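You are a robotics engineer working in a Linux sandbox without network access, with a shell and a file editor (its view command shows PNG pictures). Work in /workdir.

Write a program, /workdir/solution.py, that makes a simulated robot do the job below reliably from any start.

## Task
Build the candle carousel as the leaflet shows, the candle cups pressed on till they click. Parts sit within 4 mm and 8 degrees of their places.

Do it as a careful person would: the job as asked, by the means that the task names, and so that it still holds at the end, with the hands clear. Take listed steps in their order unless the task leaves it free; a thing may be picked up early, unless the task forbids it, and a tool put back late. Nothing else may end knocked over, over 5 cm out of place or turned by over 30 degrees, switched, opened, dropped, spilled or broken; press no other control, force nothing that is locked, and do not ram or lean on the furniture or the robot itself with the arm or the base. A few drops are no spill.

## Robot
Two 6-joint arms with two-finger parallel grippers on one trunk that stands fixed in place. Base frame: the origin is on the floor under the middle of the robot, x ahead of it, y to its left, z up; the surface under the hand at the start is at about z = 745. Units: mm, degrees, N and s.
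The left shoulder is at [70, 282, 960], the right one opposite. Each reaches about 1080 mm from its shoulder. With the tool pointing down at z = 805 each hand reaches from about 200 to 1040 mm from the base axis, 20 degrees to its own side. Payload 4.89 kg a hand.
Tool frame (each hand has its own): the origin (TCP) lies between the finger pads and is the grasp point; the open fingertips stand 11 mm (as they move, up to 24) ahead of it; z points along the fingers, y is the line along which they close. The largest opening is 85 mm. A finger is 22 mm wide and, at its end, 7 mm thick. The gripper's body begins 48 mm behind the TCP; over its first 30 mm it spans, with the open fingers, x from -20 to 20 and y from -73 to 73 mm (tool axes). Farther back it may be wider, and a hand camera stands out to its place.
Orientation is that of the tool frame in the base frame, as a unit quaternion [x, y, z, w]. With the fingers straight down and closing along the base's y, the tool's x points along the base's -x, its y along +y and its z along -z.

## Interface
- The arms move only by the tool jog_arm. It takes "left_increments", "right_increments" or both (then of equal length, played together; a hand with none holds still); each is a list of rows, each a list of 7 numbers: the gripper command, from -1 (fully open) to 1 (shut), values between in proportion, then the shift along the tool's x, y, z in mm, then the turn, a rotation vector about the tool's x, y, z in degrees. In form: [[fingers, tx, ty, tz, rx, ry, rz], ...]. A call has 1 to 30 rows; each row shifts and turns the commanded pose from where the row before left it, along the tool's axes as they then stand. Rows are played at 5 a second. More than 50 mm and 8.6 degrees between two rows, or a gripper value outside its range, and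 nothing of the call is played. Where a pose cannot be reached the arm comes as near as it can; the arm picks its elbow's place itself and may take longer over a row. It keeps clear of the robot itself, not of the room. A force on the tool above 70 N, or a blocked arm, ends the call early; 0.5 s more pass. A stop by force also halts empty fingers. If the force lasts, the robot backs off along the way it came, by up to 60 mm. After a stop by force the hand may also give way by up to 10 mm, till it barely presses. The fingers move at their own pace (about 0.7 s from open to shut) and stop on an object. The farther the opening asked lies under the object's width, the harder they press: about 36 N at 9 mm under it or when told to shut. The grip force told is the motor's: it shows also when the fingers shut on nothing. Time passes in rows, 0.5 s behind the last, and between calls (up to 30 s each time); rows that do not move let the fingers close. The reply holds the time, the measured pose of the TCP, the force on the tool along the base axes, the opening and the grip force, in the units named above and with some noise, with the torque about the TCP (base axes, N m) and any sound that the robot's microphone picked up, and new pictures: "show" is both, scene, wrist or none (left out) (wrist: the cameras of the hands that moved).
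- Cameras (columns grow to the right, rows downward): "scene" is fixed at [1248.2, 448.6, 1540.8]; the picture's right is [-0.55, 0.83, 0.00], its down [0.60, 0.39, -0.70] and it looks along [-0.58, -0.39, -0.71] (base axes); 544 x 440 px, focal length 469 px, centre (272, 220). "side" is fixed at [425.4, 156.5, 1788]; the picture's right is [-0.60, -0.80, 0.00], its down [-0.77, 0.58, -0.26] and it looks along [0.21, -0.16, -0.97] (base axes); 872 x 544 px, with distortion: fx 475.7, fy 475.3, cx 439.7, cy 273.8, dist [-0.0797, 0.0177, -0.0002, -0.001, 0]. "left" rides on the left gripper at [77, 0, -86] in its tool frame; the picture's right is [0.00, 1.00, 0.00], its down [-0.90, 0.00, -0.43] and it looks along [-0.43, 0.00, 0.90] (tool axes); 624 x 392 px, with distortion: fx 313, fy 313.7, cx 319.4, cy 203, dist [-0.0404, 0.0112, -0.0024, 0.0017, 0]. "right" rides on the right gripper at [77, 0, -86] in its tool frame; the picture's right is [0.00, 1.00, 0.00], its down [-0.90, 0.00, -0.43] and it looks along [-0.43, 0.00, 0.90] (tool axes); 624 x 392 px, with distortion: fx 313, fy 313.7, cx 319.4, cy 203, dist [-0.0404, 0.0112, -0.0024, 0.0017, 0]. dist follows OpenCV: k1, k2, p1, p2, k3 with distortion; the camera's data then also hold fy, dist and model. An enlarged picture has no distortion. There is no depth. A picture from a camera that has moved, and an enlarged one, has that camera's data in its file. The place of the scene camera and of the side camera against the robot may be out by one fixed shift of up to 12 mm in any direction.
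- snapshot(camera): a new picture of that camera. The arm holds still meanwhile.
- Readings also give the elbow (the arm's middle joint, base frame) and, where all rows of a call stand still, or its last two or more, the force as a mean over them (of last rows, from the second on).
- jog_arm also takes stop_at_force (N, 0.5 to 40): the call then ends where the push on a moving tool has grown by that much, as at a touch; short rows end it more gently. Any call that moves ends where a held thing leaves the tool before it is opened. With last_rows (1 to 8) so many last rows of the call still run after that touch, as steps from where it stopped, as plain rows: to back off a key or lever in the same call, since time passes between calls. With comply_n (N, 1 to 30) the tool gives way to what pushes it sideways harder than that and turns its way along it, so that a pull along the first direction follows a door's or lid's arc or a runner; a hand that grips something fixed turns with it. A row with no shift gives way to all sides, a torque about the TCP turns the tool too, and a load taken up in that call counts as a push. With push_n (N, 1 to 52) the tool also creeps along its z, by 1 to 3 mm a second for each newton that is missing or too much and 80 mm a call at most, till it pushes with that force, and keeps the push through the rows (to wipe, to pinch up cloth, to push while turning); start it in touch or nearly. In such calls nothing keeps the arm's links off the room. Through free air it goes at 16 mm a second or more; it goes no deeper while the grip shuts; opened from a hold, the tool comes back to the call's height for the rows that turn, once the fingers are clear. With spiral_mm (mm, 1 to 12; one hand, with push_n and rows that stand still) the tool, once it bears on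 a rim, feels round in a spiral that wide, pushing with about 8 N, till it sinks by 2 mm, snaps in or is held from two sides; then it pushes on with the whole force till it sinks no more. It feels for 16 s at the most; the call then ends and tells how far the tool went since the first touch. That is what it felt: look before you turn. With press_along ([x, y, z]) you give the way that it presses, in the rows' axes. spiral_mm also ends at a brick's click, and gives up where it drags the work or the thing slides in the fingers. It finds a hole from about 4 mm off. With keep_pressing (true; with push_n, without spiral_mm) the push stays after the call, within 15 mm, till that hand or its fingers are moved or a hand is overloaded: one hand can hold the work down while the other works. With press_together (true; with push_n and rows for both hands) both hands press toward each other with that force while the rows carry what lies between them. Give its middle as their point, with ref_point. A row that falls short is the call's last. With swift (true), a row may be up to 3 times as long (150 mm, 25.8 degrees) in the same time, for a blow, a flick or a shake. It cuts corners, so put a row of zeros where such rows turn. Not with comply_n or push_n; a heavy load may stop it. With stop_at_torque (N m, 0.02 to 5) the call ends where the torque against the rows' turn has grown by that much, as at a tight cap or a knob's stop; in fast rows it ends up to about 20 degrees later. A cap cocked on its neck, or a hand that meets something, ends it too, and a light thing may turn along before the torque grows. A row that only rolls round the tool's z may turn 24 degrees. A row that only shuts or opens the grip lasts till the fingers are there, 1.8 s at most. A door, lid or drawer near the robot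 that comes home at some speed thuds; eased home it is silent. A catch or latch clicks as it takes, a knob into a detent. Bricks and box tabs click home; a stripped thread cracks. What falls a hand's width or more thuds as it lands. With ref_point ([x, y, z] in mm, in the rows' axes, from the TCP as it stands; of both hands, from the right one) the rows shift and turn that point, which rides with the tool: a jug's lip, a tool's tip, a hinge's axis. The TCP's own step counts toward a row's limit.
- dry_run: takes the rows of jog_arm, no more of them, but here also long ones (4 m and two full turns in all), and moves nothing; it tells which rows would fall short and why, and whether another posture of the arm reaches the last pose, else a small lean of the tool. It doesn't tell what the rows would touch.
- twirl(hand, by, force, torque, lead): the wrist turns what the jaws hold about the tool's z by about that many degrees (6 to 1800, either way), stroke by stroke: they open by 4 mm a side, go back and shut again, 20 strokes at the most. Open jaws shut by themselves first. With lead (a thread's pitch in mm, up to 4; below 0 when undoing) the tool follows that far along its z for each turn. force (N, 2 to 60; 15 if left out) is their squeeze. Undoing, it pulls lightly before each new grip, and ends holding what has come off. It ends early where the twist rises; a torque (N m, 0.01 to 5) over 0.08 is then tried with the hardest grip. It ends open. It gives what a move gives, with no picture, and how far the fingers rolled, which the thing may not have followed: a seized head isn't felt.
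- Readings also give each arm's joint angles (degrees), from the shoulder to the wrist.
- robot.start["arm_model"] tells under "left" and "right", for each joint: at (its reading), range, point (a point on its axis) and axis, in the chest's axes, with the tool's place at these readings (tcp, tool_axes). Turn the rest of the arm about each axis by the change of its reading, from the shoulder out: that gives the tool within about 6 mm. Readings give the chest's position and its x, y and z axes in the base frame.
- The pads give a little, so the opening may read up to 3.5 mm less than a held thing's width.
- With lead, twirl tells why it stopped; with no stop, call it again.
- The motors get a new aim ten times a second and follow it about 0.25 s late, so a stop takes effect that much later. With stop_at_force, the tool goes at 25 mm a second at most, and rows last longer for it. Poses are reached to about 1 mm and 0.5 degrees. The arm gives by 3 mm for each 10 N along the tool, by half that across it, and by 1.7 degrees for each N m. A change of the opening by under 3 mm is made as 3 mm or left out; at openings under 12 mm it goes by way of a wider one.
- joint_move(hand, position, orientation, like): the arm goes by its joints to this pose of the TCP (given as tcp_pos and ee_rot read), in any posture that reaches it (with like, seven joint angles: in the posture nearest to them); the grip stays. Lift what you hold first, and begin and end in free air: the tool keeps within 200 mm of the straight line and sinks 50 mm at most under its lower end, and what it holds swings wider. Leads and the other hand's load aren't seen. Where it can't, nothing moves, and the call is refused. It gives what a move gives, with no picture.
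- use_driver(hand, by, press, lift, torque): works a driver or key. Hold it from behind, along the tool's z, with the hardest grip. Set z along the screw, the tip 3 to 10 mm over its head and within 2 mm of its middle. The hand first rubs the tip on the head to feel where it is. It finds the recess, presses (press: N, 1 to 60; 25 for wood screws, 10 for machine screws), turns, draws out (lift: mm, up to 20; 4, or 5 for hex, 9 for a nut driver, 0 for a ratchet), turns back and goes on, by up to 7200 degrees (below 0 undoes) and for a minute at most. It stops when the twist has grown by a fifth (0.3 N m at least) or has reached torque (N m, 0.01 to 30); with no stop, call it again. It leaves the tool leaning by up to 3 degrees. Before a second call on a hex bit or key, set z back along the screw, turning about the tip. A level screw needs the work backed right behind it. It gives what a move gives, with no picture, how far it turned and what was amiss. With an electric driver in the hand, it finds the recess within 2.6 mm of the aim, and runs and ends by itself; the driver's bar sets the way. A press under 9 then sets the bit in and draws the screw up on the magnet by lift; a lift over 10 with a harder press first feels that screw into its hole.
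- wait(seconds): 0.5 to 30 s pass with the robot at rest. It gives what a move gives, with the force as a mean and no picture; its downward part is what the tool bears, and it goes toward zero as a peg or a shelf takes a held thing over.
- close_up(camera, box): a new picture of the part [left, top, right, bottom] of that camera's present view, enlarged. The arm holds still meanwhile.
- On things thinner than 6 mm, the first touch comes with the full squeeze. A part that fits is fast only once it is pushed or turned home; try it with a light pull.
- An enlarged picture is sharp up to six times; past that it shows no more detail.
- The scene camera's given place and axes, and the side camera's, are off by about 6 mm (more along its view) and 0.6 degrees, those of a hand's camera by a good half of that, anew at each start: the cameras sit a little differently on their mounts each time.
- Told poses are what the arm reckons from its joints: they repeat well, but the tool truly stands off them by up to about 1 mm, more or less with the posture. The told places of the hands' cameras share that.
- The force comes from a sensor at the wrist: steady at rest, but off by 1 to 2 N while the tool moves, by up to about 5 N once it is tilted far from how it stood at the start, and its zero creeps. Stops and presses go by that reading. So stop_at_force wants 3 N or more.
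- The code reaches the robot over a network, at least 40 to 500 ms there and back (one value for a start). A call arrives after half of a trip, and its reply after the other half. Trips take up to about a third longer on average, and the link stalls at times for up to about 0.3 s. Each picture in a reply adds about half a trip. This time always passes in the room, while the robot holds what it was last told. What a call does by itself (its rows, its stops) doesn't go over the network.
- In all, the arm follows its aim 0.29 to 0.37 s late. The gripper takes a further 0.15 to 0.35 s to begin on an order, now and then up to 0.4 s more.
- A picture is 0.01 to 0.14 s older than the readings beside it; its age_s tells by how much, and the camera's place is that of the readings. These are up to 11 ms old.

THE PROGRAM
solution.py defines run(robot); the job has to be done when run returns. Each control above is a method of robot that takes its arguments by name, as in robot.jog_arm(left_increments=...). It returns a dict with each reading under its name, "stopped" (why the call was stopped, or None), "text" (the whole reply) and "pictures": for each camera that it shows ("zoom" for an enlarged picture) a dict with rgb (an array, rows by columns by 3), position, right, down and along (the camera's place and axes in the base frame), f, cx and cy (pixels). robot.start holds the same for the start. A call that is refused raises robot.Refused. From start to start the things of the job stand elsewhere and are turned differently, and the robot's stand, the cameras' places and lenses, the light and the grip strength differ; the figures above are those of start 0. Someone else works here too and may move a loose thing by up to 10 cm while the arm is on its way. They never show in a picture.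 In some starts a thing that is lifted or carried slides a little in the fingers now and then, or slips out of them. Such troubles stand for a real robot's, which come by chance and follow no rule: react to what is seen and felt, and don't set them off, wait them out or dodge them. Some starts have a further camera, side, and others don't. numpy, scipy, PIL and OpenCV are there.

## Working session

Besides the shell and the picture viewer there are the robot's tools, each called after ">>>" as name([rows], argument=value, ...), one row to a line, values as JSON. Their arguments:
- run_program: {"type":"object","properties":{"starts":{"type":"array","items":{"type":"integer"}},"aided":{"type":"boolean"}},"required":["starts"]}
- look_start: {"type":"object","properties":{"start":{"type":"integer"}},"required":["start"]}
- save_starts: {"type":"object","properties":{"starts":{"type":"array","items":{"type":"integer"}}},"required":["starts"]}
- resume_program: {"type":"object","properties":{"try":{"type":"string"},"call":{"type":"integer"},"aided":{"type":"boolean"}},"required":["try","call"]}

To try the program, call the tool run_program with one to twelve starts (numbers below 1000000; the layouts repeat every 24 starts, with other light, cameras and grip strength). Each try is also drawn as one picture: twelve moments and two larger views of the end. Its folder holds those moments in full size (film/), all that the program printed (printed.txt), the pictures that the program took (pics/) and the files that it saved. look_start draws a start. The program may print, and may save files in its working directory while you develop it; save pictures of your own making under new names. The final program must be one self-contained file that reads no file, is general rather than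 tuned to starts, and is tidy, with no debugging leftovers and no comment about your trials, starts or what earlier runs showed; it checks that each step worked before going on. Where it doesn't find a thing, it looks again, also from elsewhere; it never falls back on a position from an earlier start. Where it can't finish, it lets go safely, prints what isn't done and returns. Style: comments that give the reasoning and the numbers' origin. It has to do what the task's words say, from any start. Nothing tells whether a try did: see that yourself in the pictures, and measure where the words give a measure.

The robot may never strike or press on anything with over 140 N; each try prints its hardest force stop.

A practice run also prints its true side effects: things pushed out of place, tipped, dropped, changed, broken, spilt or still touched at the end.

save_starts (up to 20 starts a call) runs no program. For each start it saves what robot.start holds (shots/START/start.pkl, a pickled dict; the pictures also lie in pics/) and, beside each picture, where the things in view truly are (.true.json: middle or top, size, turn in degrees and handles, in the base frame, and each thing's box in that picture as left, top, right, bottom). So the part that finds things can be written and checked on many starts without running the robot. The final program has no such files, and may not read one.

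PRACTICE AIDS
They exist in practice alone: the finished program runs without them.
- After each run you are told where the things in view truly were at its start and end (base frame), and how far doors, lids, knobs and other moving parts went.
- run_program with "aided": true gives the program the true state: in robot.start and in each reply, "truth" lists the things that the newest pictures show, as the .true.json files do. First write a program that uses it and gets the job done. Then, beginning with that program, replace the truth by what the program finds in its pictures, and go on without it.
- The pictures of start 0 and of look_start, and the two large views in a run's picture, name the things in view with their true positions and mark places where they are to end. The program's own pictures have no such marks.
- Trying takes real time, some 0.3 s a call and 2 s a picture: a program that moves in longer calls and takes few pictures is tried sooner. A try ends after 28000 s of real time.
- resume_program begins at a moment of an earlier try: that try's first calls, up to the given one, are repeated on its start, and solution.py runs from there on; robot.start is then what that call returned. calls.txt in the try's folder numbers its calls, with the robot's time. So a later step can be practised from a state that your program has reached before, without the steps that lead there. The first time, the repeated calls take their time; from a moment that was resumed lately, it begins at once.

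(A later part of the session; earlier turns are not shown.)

```bash
cd /workdir && cat src/k_job.py
```

```text
# ---------------------------------------------------------------------------------------------
# Building.
# ---------------------------------------------------------------------------------------------

GIVE = 0.3  # mm that the arm gives along the tool for each newton

# The ways to put a part down for a new grasp: first those that leave it right side up, then those that leave
# it on its side, as half a turn takes two goes. A vane rolled by -50 to 35 degrees settles right side up;
# so do a cup, a finial and a disc that lean by much less than the 55, 38 and 80 degrees at which they would tip over.
LAY_BY_RESTS = {"cup": [[np.eye(4), turn(Y, 25)], [RESTS["cup"][3]]], "spindle": [RESTS["spindle"][1:]],
                "finial": [[np.eye(4), turn(Y, 20)]], **{disc: [[np.eye(4), turn(Y, 30)]] for disc in PEG_PERIOD},
                "vane": [[RESTS["vane"][0], *(turn(X, roll) for roll in (0, -48, 30))],
                         [turn(X, roll) for roll in (-90, 90, -108, 104)]]}


class Job(Bench):
    def lacking(self):
        """The kinds that are not yet all in the carousel, in the leaflet's order, with how many are not."""
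        built = [p.kind for p in self.room.parts if p.parent]
        return {kind: KIT[kind] - built.count(kind) for kind in SEATS if built.count(kind) < KIT[kind]}

    def seat_targets(self, kind):
        """The free seats, their poses and their costs. Far seats go first, as fewer grasps reach them."""
        seats = self.free_seats(kind)
        poses = [seat_pose(kind, *seat) for seat in seats]
        ranges = np.array([min(norm(t[:3, 3] - arm.kin.shoulder) for arm in self.ready) for t in poses])
        return seats, poses, (ranges.max() - ranges) / 60

    def lay_by_targets(self, part, *others):
        """Sets of poses to put a part down in, with costs and the drop allowed; last come those that don't right it."""
        for rests in LAY_BY_RESTS.get(part.kind, [[np.eye(4)]]) + [[pose(t[:3, :3])] for t in (part.pose, *others)]:
            poses, penalties = lay_bys(self.room, part, rests, self.random)
            if poses:
                yield poses, penalties, 12 if part.kind == "vane" or rests[0][2, 2] < 1 else 0

    def plan(self, part):
        """(arm, stance for taking, stance for putting): to a seat if some grasp serves for that, or to a lay-by."""
        arm = self.arm_for(part.centre)
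        handicaps = {other: 1.5 * (other is not arm) for other in self.ready}
        if part.kind not in (*PEG_PERIOD, "vane"):
            part.pose = part.pose @ turn(Z, heading(part.pose[2, :3]))  # so that one spin has the fingers close level
        # A cup is pressed on hard, and under that load a leaning arm would give way sideways.
        options = [g for g in grasps(part.kind) if part.kind != "cup" or g.pitch < 20]
        plan = plan_move(self.room, part, options, handicaps, *self.seat_targets(part.kind)[1:])
        part.regrasp = not plan
        if part.regrasp:
            rough = [g for other in self.ready for g in rough_grasps(self.room, other, part, self.random)]
            options = grasps(part.kind) + rough
            plans = (plan_move(self.room, part, options, handicaps, *targets) for targets in self.lay_by_targets(part))
            plan = next(filter(None, plans), None)
        return plan

    def fetch(self, kind):
        """Takes up one more part of a kind, with a grasp that can seat it if there is one."""
        for first in (True, False, False, False):
            if kind in self.missing() and (first or not self.loose(kind)):
                self.search(kind)
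        if kind not in self.lacking():  # It has turned up in its seat.
            return
        if not self.loose(kind):
            raise Impasse(f"a {kind} is nowhere to be found")
        # First what lies on the carousel, and then what the arm that is out can take.
        part = min(self.loose(kind), key=lambda p: (p.tries, norm(p.centre - self.base.centre) > 100,
                                                    self.arm_for(p.centre) is not self.active, -p.centre[2]))
        part.tries += 1
        arm, was = self.arm_for(part.centre), part.centre
        local = move(inv(self.room.mat), was)
        views = self.views_of(arm, part.outline(22), 3, [part])
        self.review(views, local - 60, local + 60, part)
        near = [p for p in self.loose(kind) if p is part or norm(p.centre - was) < 30]
        if not near:
            raise Setback(f"a {kind} is no longer where it was", was)
        part = min(near, key=lambda p: norm(p.centre - was))
        plan = self.plan(part)
        if plan:
            self.pick(plan[0], part, plan[1])
        elif part.tries > 1:  # By now any neighbour of its kind that can be taken has gone.
            self.shove(part)
            raise Setback(f"a {kind} lay where no grasp gets at it", part.centre)

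    def shove(self, part):
        """Pushes a part out of a tight place, with too little force to harm what it may meet."""
        plan = plan_shove(self.room, sorted(self.ready, key=lambda arm: arm is not self.active), part, self.random)
        if plan:
            arm, tool, way, stroke = plan
            self.enter(arm, tool, way, 0, 0)
            self.room.strike(part)
            arm.creep(shift(stroke) @ tool, 5, 2)
            arm.creep(tool)

    def pick(self, arm, part, stance):
        grasp, blockers = stance.grasp, self.room.blockers(part)
        part.pose = stance.tool @ grasp.hold
        self.enter(arm, stance.tool, stance.retreat, 35, grasp.opening)
        # A last look: the part may have been moved, and from here the arm's own errors cancel.
        view = arm.look(part.outline(8))
        t = fit(part.shape, part.pose, [view], belief(0.6, 1), 2, blockers)
        in_view = len(visible_edges(part.shape, t, view, blockers)[0]) > 30
        if in_view and support(part.shape, t, [view], blockers) < 0.35:
            self.room.strike(part)
            raise Setback(f"a {part.kind} is no longer where it was", part.centre)
        tool = t @ inv(grasp.hold)
        arm.creep(tool, 6, 4)
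        short = (inv(arm.at) @ tool)[:3, 3]
        if norm(short) > (2.5 if part.tries < 2 else 4):  # A shallower hold will do rather than none.
            grasp.cost += 0.5  # so that another grasp gets its turn
            raise Setback("something is in the fingers' way", part.centre)
        arm.grip(0)
        if not grasp.narrowest < arm.opening < grasp.width + 2:
            grasp.cost += 0.5
            arm.grip(grasp.opening)
            raise Setback(f"the fingers have not shut squarely on a {part.kind}", part.centre)
        self.room.parts.remove(part)
        part.tries = 0
        hold = shift(short * [1, 0, 1]) @ grasp.hold  # The fingers have centred it.
        if grasp.rough:
            hold = squared(part.kind, hold, grasp.width, arm.opening)
        arm.held, arm.grasp, arm.narrowest = (part, hold), grasp, grasp.narrowest
        self.lift(arm, shift(stance.lift) @ tool)
        self.check_hold(arm)

    def lift(self, arm, top):
        """Raises a part into free air. Near the table's edge it goes slantwise toward the mat, if there is room."""
        arm.way_out = top
        if self.room.from_edge(top[:3, 3]) < 75:
            clear = shift((MAT_THICKNESS + 5) * Z) @ arm.aim
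            for slant in (1.5, 0.7):
                way, gap = self.room.shaft(arm, clear, unit(Z + slant * self.room.mat[:3, 0]), arm.opening,
                                           self.room.things(), arm.held, least=4)
                if gap > 0 and arm.creep(clear, 15):
                    arm.way_out = shift(way) @ clear
                    break
        arm.withdraw()

    def check_hold(self, arm, also=np.zeros((0, 3))):
        """Measures how the part lies in the fingers. Gives the picture, which shows the points in `also` too."""
        part, hold = arm.held
        view = arm.look(np.vstack([move(arm.at @ hold, 1.1 * part.shape.corners), also]))
        shape, tool = part.shape, view.tool
        view.blockers = [(fingers(round(arm.opening) - 2), tool)]  # Edges that graze a pad show poorly.
        pads = np.array([0, 0, fingertip(arm.opening) - 7])
        guess, pivot = tool @ hold, move(inv(hold), pads)
        if part.kind in PEG_PERIOD:  # A disc rolls a little as the pads close on its boss.
            rolled = [guess @ turn(Z, a) for a in sorted(range(-20, 21, 2), key=abs)]
            guess = max(rolled, key=lambda t: support(shape, t, [view]))
        # Between the pads a part can slide in their plane and turn about the line of closing, and little else.
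        # One picture tells little along its line of sight, so the plainer story wins unless it fits clearly worse.
        plumb = tool @ turn(Y, -np.degrees(np.arctan2(tool[2, 0], -tool[2, 2])))
        firm, sagged = belief((0.7, 0.5, 0.7), 1, tool), belief((0.7, 0.5, 5), 1, plumb)
        swung = belief((3, 0.5, 5), (1.5, 15, 1.5), plumb)
        poses = [fit(shape, guess, [view], prior, reach, pivot=pivot)
                 for prior, reach in ((firm, 2), (sagged, 5), (swung, 5))]
        scores = [support(shape, t, [view], slack=0.35) for t in poses]
        if max(scores) < 0.6:
            starts = [tool @ shift([x, 0, z]) @ turn_about(pads, Y, a) @ hold
                      for x, z, a in corners(range(-9, 10, 3), range(-6, 16, 3), range(-30, 31, 10))]
            start = max(starts, key=lambda t: support(shape, t, [view], slack=1.5))
            poses.append(fit(shape, guess, [view], swung, 3, pivot=pivot, start=start))
            scores.append(support(shape, poses[-1], [view], slack=0.35))
        t = poses[int(np.argmax(np.maximum(scores, 0.42) + [0.13, 0.09, 0, 0][:len(scores)]))]
        arm.held = (part, inv(tool) @ t)
        view.blockers.append((shape, t))
        return view

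    def stance_for(self, arm, *targets):
        """The best way to have the part in the hand at one of the targets, or None.

        The hold has been measured by now, so the gaps that were planned for its errors may be used up.
        """
        part, hold = arm.held
        grasp = Grasp(hold, arm.grasp.width, arm.grasp.opening)
        result = cheapest([Stances(self.room, arm, part, [grasp], *targets, least=0.2)])
        return result and result[1][0]

    def let_go(self, arm, stance):
        """Opens the fingers, once the arm no longer presses, and takes the hand away."""
        if arm.force[2] > 3:
            arm.go(shift(GIVE * (arm.force[2] - 1.5) * Z) @ arm.aim)
        (part, hold), arm.held = arm.held, None
        part.pose, part.tries = arm.at @ hold, 0
        self.room.parts.append(part)
        arm.grip(stance.grasp.opening)
        arm.way_out = shift(stance.retreat) @ arm.aim

    def put_down(self, arm):
        """Puts the part in the hand down on a free spot of the mat."""
        part, hold = arm.held
        stances = (self.stance_for(arm, *targets) for targets in self.lay_by_targets(part, DOWN @ hold))
        stance = next(filter(None, stances), None)
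        if not stance:
            raise Impasse(f"there is no place to put a {part.kind} down")
        self.enter(arm, stance.tool, stance.lift, 25)
        if part.tries < 3:
            part.tries += 1
            self.check_hold(arm)
        tool = stance.tool @ stance.grasp.hold @ inv(arm.held[1])
        if not stance.allows(self.room, arm, tool):
            return
        if arm.creep(shift(5 * Z) @ tool, 5):
            arm.creep(shift(-1.5 * Z) @ tool, 4, 1.5)
        self.let_go(arm, stance)
        arm.withdraw()

    def insert(self, arm):
        """Seats the part in the hand."""
        part = arm.held[0]
        part.tries += 1
        seats, poses, penalties = self.seat_targets(part.kind)
        stance = part.tries <= 4 and self.stance_for(arm, poses, penalties)
        if not stance:
            arm.grasp.cost += 1  # so that another grasp gets its turn
            part.regrasp, part.tries = True, 0
            return
        parent, seat = seats[stance.target]
        depth = SEATS[part.kind][2]
        mouth = move(poses[stance.target], np.array(corners((-18, 18), (-18, 18), (depth - 12, depth + 4))))
        toward = heading(parent.centre - arm.kin.shoulder)
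        turns = [stance.tool] + [leaning(toward, tilt, toward) for tilt in (0, 25)]
        views = self.views_of(arm, np.vstack([parent.outline(5), mouth]), 2, [parent], turns)
        if not self.follow(parent, views):
            raise Setback(f"the {parent.kind} is not as it was", parent.centre)
        stance = self.stance_for(arm, [seat_pose(part.kind, parent, seat)])
        if not stance:
            return
        home = inv(parent.pose) @ stance.tool @ stance.grasp.hold
        self.enter(arm, stance.tool, stance.lift, depth + 14)
        self.follow(parent, views + [self.check_hold(arm, mouth)])
        home = parent.pose @ home
        if not (stance.allows(self.room, arm, home @ inv(arm.held[1])) and self.push_home(arm, home, depth)):
            return
        self.let_go(arm, stance)
        self.mount(part, parent, seat)
        arm.withdraw()
        if part.kind != "cup" and not self.verify(part):
            raise Setback(f"a {part.kind} has not stayed in its seat", part.centre)

    def push_home(self, arm, home, depth):
        """Slides the part in the hand to its pose `home` from `depth` mm above. Tells whether it got there."""
        def tool_at(height):
            return home @ shift(height * Z) @ inv(arm.held[1])

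        def height():
            return (inv(home) @ arm.at @ arm.held[1])[2, 3]

        # The chamfers take up about 2 mm. A repeated try aims a little to one side, another one each time.
        tries = arm.held[0].tries
        home = shift(ring(1.2 * (tries > 2), self.random.uniform(0, 360))) @ home
        if not arm.go(tool_at(depth + 10), stop_at_force=6) or not arm.creep(tool_at(depth + 2), 6, 3):
            return False
        if depth > 40 and arm.creep(tool_at(depth - 10), 6, 2):
            arm.creep(tool_at(10))  # Once threaded, a long way is gone faster.
        if arm.held[0].kind != "cup":
            for force in (5, 8, 12):
                arm.creep(tool_at(-5), force, 2)
                if height() < 1.5:
                    return True
            return False
        arm.creep(tool_at(-5), 5, 2)
        if height() > depth + 0.5:
            return False
        # A cup's catch holds it 3 to 5 mm high. Aiming below the seat loads the arm like a spring, up to about 60 N.
        for under in (3, 6, 9, 12, 14):
            arm.go(tool_at(-under), 2)
            clicked = "snap" in arm.text or "click" in arm.text
            if clicked or arm.stopped or arm.force[2] > 55:
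                break
        arm.go(tool_at(0), 3)
        if not clicked:
            self.check_hold(arm)
        return clicked or height() < 1.5

    def recover(self, setback):
        """Takes stock after a setback: first of the carousel, if that may have suffered, then of the loose parts."""
        if self.active:
            self.active.withdraw()
        if setback.near is not None:
            if self.room.from_axis(setback.near) < 170:
                self.inspect()
            self.scan(setback.near, 130)

    def build(self):
        """Each round does what comes next for the carousel as it is seen to be, so mishaps are made good."""
        self.get_bearings()
        setback, idle, fewest = None, 0, sum(KIT.values())
        while idle < 24:  # rounds since the carousel last grew; a part takes two, or four with a new grasp
            try:
                idle, lacking, last, setback = idle + 1, self.lacking(), setback, None
                if sum(lacking.values()) < fewest:
                    idle, fewest = 0, sum(lacking.values())
                    for arm in self.arms:
                        arm.balked.clear()
                due, held = next(iter(lacking), None), self.active.held
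                if last:
                    self.recover(last)
                elif held and (held[0].regrasp or held[0].kind != due):
                    self.put_down(self.active)
                elif held:
                    self.insert(self.active)
                elif due:
                    self.fetch(due)
                elif self.inspect():
                    return
            except Setback as trouble:
                setback = trouble
                print(f"Setback: {trouble}.")
        raise Impasse("the tries for the next part are used up")

    def finish(self):
        """Puts down what is still held and takes the hands clear."""
        arm = self.active
        for _ in range(4):
            try:
                while arm and arm.held:
                    self.put_down(arm)
                if arm:
                    self.park(arm)
                return
            except (Setback, Impasse):
                if arm.held and arm.way_out is None:  # Failing a free spot, straight down onto whatever is there.
                    top, arm.held = arm.aim, None
                    arm.creep(shift((self.room.mat[2, 3] - top[2, 3]) * Z) @ top, 4)
                    arm.grip(arm.grasp.opening)
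                    arm.way_out = top


def run(robot):
    job = None
    try:
        job = Job(robot)
        job.build()
        print("The carousel is built.")
    except (Impasse, Setback, robot.Refused) as reason:
        left = ", ".join(f"{n} x {kind}" for kind, n in (job.lacking() if job else KIT).items())
        print(f"Not done, as {reason}. Not in the carousel: {left}.")
    if job:
        job.finish()
```

```bash
cd /workdir && cat src/a_base.py src/b_shapes.py src/c_parts.py
```

```text
import functools
import itertools

import cv2
import numpy as np
from numpy.linalg import inv
from scipy.spatial import ConvexHull
from scipy.spatial.transform import Rotation

X, Y, Z = np.eye(3)


# ---------------------------------------------------------------------------------------------
# Poses: 4 x 4 matrices, in mm. Angles are in degrees unless a comment says otherwise.
# ---------------------------------------------------------------------------------------------

def norm(v):
    return np.sqrt(np.sum(np.square(v), -1))


def unit(v):
    v = np.asarray(v, float)
    return v / np.maximum(norm(v), 1e-9)[..., None]


def pose(rot=np.eye(3), at=(0, 0, 0)):
    t = np.eye(4)
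    t[:3, :3], t[:3, 3] = rot, at
    return t


def shift(v):
    return pose(at=v)


def turn(axis, angle):
    """The pose that turns about an axis through the origin."""
    return pose(cv2.Rodrigues(unit(axis) * np.radians(angle))[0])


def move(t, points):
    return np.asarray(points, float) @ t[:3, :3].T + t[:3, 3]


def move_each(poses, points):
    """The points as each of a stack of poses moves them."""
    return points @ poses[:, :3, :3].transpose(0, 2, 1) + poses[:, None, :3, 3]


def turn_about(point, axis, angle):
    return shift(point) @ turn(axis, angle) @ shift(-np.asarray(point, float))


def rotvec(rot):
    """Rotation vector, in radians."""
    return Rotation.from_matrix(rot[..., :3, :3]).as_rotvec()


def angle_between(a, b):
    return np.degrees(np.arccos(np.clip(np.sum(unit(a) * unit(b), -1), -1, 1)))


def swing(a, b):
    """The smallest turn that takes direction a to direction b."""
    axis = np.cross(a, b)
    if norm(axis) < 1e-9:
        axis = np.cross(a, X if abs(unit(a)[0]) < 0.9 else Y)
    return turn(axis, angle_between(a, b))


def heading(v):
    return np.degrees(np.arctan2(v[..., 1], v[..., 0]))


def wrap(angle, period=360.0):
    return (angle + period / 2) % period - period / 2


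def ring(radius, angle, z=0.0):
    a = np.radians(angle)
    return np.stack(np.broadcast_arrays(radius * np.cos(a), radius * np.sin(a), z), -1).astype(float)


def skew(v):
    return np.cross(np.eye(3), v)


def nudged(t, step, pivot):
    """Pose t, shifted by step[:3] and turned by step[3:] (radians) about a pivot."""
    rot = cv2.Rodrigues(np.asarray(step[3:], float))[0]
    return pose(rot @ t[:3, :3], rot @ (t[:3, 3] - pivot) + pivot + step[:3])


def offset(t, ref, point=(0, 0, 0)):
    """How far pose t stands off ref: the shift of one of its points, then the turn in radians."""
    return np.r_[move(t, point) - move(ref, point), rotvec(t[:3, :3] @ ref[:3, :3].T)]


# ---------------------------------------------------------------------------------------------
# Shapes: what is needed of a rigid thing to find it in a picture and to keep clear of it.
# ---------------------------------------------------------------------------------------------

class Shape:
    """A union of convex solids.

    solids: for each, rows (outward normal, distance from the origin), with the name of its colour in coats.
    edges:  rows (point, tangent, the normals of the two faces that meet there, 1 if it is a crease,
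            the radius if they are strips of one curved face). With no crease it shows only on the outline.
    skin:   rows (point, normal) spread over the surface, with the name of its colour in paint.
    """

    def __init__(self, solids, coats, edges, skin, paint):
        self.solids, self.coats, self.edges, self.skin, self.paint = solids, np.array(coats), edges, skin, paint
        self.planes = np.vstack(solids)
        self.starts = np.cumsum([0] + [len(s) for s in solids[:-1]])
        self.points = np.vstack([edges[edges[:, 12] > 0, :3], skin[:, :3]])
        self.corners = self.points[ConvexHull(self.points).vertices]
        self.low, self.high = self.points.min(0), self.points.max(0)
        self.middle = (self.low + self.high) / 2
        self.radius = norm(self.corners - self.middle).max()

    def __add__(self, other):
        return Shape(self.solids + other.solids, np.r_[self.coats, other.coats], np.vstack([self.edges, other.edges]),
                     np.vstack([self.skin, other.skin]), np.r_[self.paint, other.paint])

    def placed(self, t):
        rot = t[:3, :3].T
        solids = [np.c_[s[:, :3] @ rot, s[:, 3] + s[:, :3] @ rot @ t[:3, 3]] for s in self.solids]
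        e = self.edges
        edges = np.c_[move(t, e[:, :3]), e[:, 3:6] @ rot, e[:, 6:9] @ rot, e[:, 9:12] @ rot, e[:, 12:]]
        return Shape(solids, self.coats, edges, np.c_[move(t, self.skin[:, :3]), self.skin[:, 3:] @ rot], self.paint)

    def distance(self, points):
        """Signed distance from the surface; never too large, a little too small off the corners."""
        heights = self.planes[:, :3] @ points.T - self.planes[:, 3:]
        return np.maximum.reduceat(heights, self.starts).min(0)

    def nearest(self, groups, cap):
        """For each group of points, the distance of the nearest one, or cap if that is less."""
        group, index = np.nonzero(np.all((groups > self.low - cap) & (groups < self.high + cap), -1))
        least = np.full(len(groups), float(cap))
        if len(group):
            np.minimum.at(least, group, self.distance(groups[group, index]))
        return least

    def hides(self, points, eye, grow=-0.3):
        """Which points have this shape between them and the eye.

        The first 2.5 mm of a ray don't count, so the rim of a bore shows although solids have no bores.
        """
        rays = eye - points
        heights = self.planes[:, :3] @ points.T - self.planes[:, 3:] - grow
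        rates = self.planes[:, :3] @ unit(rays).T + 1e-12
        crossing = -heights / rates
        enter = np.maximum.reduceat(np.where(rates < 0, crossing, 2.5), self.starts)
        leave = np.minimum.reduceat(np.where(rates > 0, crossing, norm(rays)), self.starts)
        return (leave > enter).any(0)

    def showing(self, eye):
        """The edges on the outline and the creases between faces turned to the eye.

        Gives their points, their tangents and weights: a crease counts half, as the light may hide it.
        """
        rays = eye - self.edges[:, :3]
        first = np.einsum("ij,ij->i", rays, self.edges[:, 6:9])
        second = np.einsum("ij,ij->i", rays, self.edges[:, 9:12])
        outline = first * second < 0
        keep = outline | (first > 0) & (self.edges[:, 12] > 0)
        e, first, second, outline = self.edges[keep], first[keep], second[keep], outline[keep]
        # On a curved face the outline runs where the normal is square to the ray, between two strips.
        between = np.where(outline, first / (first - second + 1e-12) - 0.5, 0) * e[:, 13]
        return e[:, :3] + between[:, None] * (e[:, 9:12] - e[:, 6:9]), e[:, 3:6], np.where(outline, 1.0, 0.5)


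def along(a, b, step):
    """Points at most a step apart on the line from a to b."""
    n = int(np.ceil(norm(b - a) / step))
    return a + (np.arange(n)[:, None] + 0.5) / n * (b - a)


def edge_rows(points, tangent, first, second, crease, radius=0.0):
    return np.c_[np.hstack(np.broadcast_arrays(points, tangent, first, second)),
                 np.tile([crease, radius], (len(points), 1))]


def lathe(colour, profile, step=1.5):
    """A turned piece. Its profile (radius, height) runs from the bottom, up the outside and in at the top."""
    profile = np.array(profile, float)
    normals = unit(np.diff(profile, axis=0)[:, ::-1] * [1, -1])
    solids, edges, skin = [], [], []

    def circle(radius, spacing, least):
        n = max(least, int(2 * np.pi * radius / spacing))
        return np.arange(n) * 360 / n

    for a, b, n in zip(profile, profile[1:], normals):
        if b[1] > a[1]:
            sides = ring(n[0], np.arange(0, 360, 15), n[1])
            solids.append(np.vstack([np.c_[sides, np.full(24, n @ a)], [0, 0, -1, -a[1]], [0, 0, 1, b[1]]]))
            az = np.arange(0, 360, 10)
            for r, z in along(a, b, step):
                edges.append(edge_rows(ring(r, az, z), ring(-n[1], az, n[0]),
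                                       ring(n[0], az - 5, n[1]), ring(n[0], az + 5, n[1]), 0, r / n[0]))
        if b[1] >= a[1]:
            for r, z in along(a, b, 2 * step):
                az = circle(r, 2 * step, 8)
                skin.append(np.c_[ring(r, az, z), ring(n[0], az, n[1])])
    for (r, z), n1, n2 in zip(profile[1:], normals, normals[1:]):
        az = circle(r, step, 16)
        edges.append(edge_rows(ring(r, az, z), ring(1, az + 90), ring(n1[0], az, n1[1]), ring(n2[0], az, n2[1]),
                               angle_between(n1, n2) > 30))
    skin = np.vstack(skin)
    return Shape(solids, [colour] * len(solids), np.vstack(edges), skin, np.full(len(skin), colour))


def hull(colour, points, step=1.5):
    """The convex piece that has these corners."""
    points = np.array(points, float)
    h = ConvexHull(points)
    edges, skin = [], []
    for i, (face, others) in enumerate(zip(h.simplices, h.neighbors)):
        normal = h.equations[i, :3]
        for k, j in enumerate(others):
            bend = angle_between(normal, h.equations[j, :3])
            a, b = points[np.delete(face, k)]
            if j > i and bend > 0.5:
                edges.append(edge_rows(along(a, b, step), unit(b - a), normal, h.equations[j, :3], bend > 30))
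        a, b, c = points[face]
        n = int(np.ceil(norm(np.cross(b - a, c - a)) / (8 * step * step)))
        # Steps of these two irrational lengths spread any number of points evenly over a square.
        uv = (0.3 + np.arange(n)[:, None] * [0.7549, 0.5698]) % 1
        uv = np.where(uv.sum(1, keepdims=True) > 1, 1 - uv, uv)
        skin.append(np.c_[a + uv @ [b - a, c - a], np.tile(normal, (n, 1))])
    skin = np.vstack(skin)
    planes = np.unique(np.round(h.equations * [1, 1, 1, -1], 5) + 0.0, axis=0)
    return Shape([planes], [colour], np.vstack(edges), skin, np.full(len(skin), colour))


def corners(*ranges):
    return list(itertools.product(*ranges))


def box(colour, xs, ys, zs, step=1.5):
    return hull(colour, corners(xs, ys, zs), step)


def join(shapes):
    return sum(shapes[1:], shapes[0])


def around(shape, radius, count):
    """Copies of a shape, evenly spaced on a circle; the first stands on the x axis."""
    return join([shape.placed(turn(Z, 360 * k / count) @ shift(radius * X)) for k in range(count)])


# ---------------------------------------------------------------------------------------------
# The kit, the workplace and the gripper. Sizes were measured in enlarged pictures. A part's
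# origin is the middle of its underside, as it sits in the carousel, with z up.
# ---------------------------------------------------------------------------------------------

def peg(colour, radius, foot, top):
    return lathe(colour, [(0, foot), (radius, foot), (radius, top - 1), (radius - 1, top), (0, top)])


def tab(foot):
    """The flat peg that takes a vane: 7.5 x 4 mm, 12 high, tapered at the top."""
    return hull("wood", corners((-3.75, 3.75), (-2, 2), (foot, foot + 10))
                + corners((-2.9, 2.9), (-1.2, 1.2), [foot + 11.6]))


def make_vane():
    """A block with an upright slot, and a blade along x that is pitched by 28 degrees."""
    block = box("beige", (-7.55, 7.55), (-5.55, 5.55), (0, 15))
    mouths = []
    for z, normal, x, y in ((15, Z, 4.05, 2.1), (0, -Z, 4.8, 2.9)):  # The lower mouth has a lead-in.
        rim = np.array([(x, y, z), (-x, y, z), (-x, -y, z), (x, -y, z)])
        mouths += [edge_rows(along(a, b, 1.0), unit(b - a), normal, normal, 1)
                   for a, b in zip(rim, np.roll(rim, 1, 0))]
    block = Shape(block.solids, block.coats, np.vstack([block.edges, *mouths]), block.skin, block.paint)
    outline = [(7.55, 5.2), (53.9, 17), (56.8, 16.7), (59.3, 15.1), (63.2, 8.9), (65.2, 2.9)]
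    blade = hull("beige", [p for x, y in outline for p in corners([x], (-y, y), (-0.85, 0.85))])
    return block + blade.placed(shift(8 * Z) @ turn(X, 28))


PIN_CIRCLE, PEG_CIRCLE, TAB_CIRCLE = 74.0, 33.0, 37.0
BASE_TOP, BUSH_TOP, COLLAR_TOP = 17.9, 39.8, 27.3
SOCKET = [(2.6, 1.4), (4, 0)]  # The chamfered mouth of the hole that goes over a 5 mm peg.

BASE = join([
    lathe("brown", [(0, 0), (93, 0), (93, 10.7), (88, 13.4), (88, BASE_TOP), (0, BASE_TOP)], 3),
    lathe("brass", [(0, BASE_TOP), (8.95, BASE_TOP), (8.95, 38.8), (7.95, BUSH_TOP), (4.1, BUSH_TOP),
                    (2.7, 38.4), (2.7, BASE_TOP)]),
    around(peg("brass", 2.92, BASE_TOP, 23.8), PIN_CIRCLE, 3)])

SHAPES = {
    "cup": lathe("brass", [(3, 1.4), (4.4, 0), (12.45, 0), (12.45, 4.9), (10.5, 7.05), (10.5, 21), (8.7, 21),
                           (7.25, 19.3), (7.25, 9), (0, 9)]),
    "spindle": lathe("steel", [(0, 0), (1.5, 0), (2.5, 1.5), (2.5, 137), (1, 140), (0, 140)])
    + lathe("brass", [(2.5, 24.2), (7.95, 24.2), (7.95, COLLAR_TOP), (2.5, COLLAR_TOP)]),
    "turntable": lathe("white", [*SOCKET, (46, 0), (46.9, 1), (46.9, 5), (45.9, 6), (9, 6), (9, 23), (8, 24),
                                 (2.6, 24), (2.6, 2)], 2) + around(peg("wood", 2.4, 6, 14.9), PEG_CIRCLE, 3),
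    "tree": lathe("wood", [*SOCKET, (8.5, 0), (8.5, 12), (0, 12)])
    + lathe("green", [(8.5, 12), (10.9, 12), (10.9, 20), (8, 24.3), (9.7, 24.9), (5.2, 34.1), (7.1, 34.9),
                      (0.55, 49), (0, 49)]),
    "candle": lathe("red", [(0, 0), (5.9, 0), (6.95, 1.1), (6.95, 45.9), (2.95, 54.9), (0.8, 56), (0, 56)])
    + lathe("white", [(0, 56), (0.8, 56), (0.8, 61.8), (0, 61.8)]),
    "hub": join([lathe("brown", [*SOCKET, (45, 0), (45.85, 0.9), (45.85, 5), (44.9, 6), (9.9, 6), (9.9, 23.5),
                                 (9.4, 24), (2.4, 24)], 2),
                 peg("brass", 2.4, 24, 32), around(tab(6), TAB_CIRCLE, 6)]),
    "vane": make_vane(),
    "finial": lathe("brass", [*SOCKET, (8.3, 0), (9, 0.7), (9, 11), (4.65, 14.1), (7.25, 19.2), (0.55, 32), (0, 32)]),
}

KIT = {"cup": 3, "spindle": 1, "turntable": 1, "tree": 3, "candle": 3, "hub": 1, "vane": 6, "finial": 1}
PEG_PERIOD = {"turntable": 120, "hub": 60}

RING = lathe("wood", [(7.3, 0), (14.2, 0), (14.2, 10), (8.3, 10), (7.3, 9), (7.3, 0)])
STAND = box("wood", (-9, 9), (-8, 8), (0, 10)) + tab(10)
HOLDER = lathe("wood", [(0, 0), (9.5, 0), (9.5, 18), (4, 18), (4, 0)])

# The workplace, in the frame of the cutting mat: the origin is the middle of its top, x points away
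# from the robot. The empty stands and rings are fixed to the mat; the table stands between two walls.
MAT_THICKNESS = 9.0
TABLE_HEIGHT = 745.0
BASE_ON_MAT = shift([20, 0, 0])
MAT = box("teal", (-150, 150), (-420, 420), (-MAT_THICKNESS, 0), 6)
FIXTURES = ([(RING, shift([-35, y, 0])) for y in (135, 185, 235)]
            + [(STAND, shift([45, side * y, 0])) for side in (-1, 1) for y in (150, 220, 290)]
            + [(HOLDER, shift([-25, -135, 0]))])
TABLE = box("white", (-195, 700), (-590, 570), (-50, -MAT_THICKNESS), 100)
WALLS = join([box("white", (-1500, 900), (-900, -582), (-800, 1200), 200),
              box("white", (-420, 900), (558, 900), (-800, 1200), 200),
              box("white", (-1500, -420), (650, 900), (-800, 1200), 200)])


def fingertip(opening):
    """How far the fingertips stand ahead of the TCP; they swing on links 57.2 mm long."""
    return -33 + np.sqrt(57.2 ** 2 - (opening / 2 - 5.5) ** 2)


PAD = box("black", (-11, 11), (0, 7.5), (-38, 0), 3)
FINGER = join([PAD, hull("black", corners((-7.5, 7.5), [7.5], (-2, -38)) + corners((-7.5, 7.5), [14], (-6, -38)), 3)])
PALM = join([box("black", (-19.5, 19.5), (-42, 42), (-100, -48), 6),
             lathe("black", [(0, -200), (40, -200), (40, -95), (0, -95)], 8),
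             box("black", (66, 98), (-16, 16), (-119, -82), 6),  # the camera
             box("black", (35, 70), (-10, 10), (-122, -95), 6),  # its stalk
             box("black", (-57, -28), (-22, 22), (-123, -84), 6)])


@functools.lru_cache(None)
def fingers(opening):
    """Both fingers with their links, in the tool's frame."""
    y, z = opening / 2, fingertip(opening)
    links = [(y, z - 38), (y + 17, z - 35), (y + 33, z - 44), (y + 33, z - 52),
             (65 + opening / 12, -68 - opening / 4), (58, -80 - opening / 6), (8, -60)]
    side = FINGER.placed(shift([0, y, z])) + hull("black", [(x, *p) for p in links for x in (-19.5, 19.5)], 4)
    return side + side.placed(turn(Z, 180))


@functools.lru_cache(None)
def gripper(opening):
    return fingers(opening) + PALM
```

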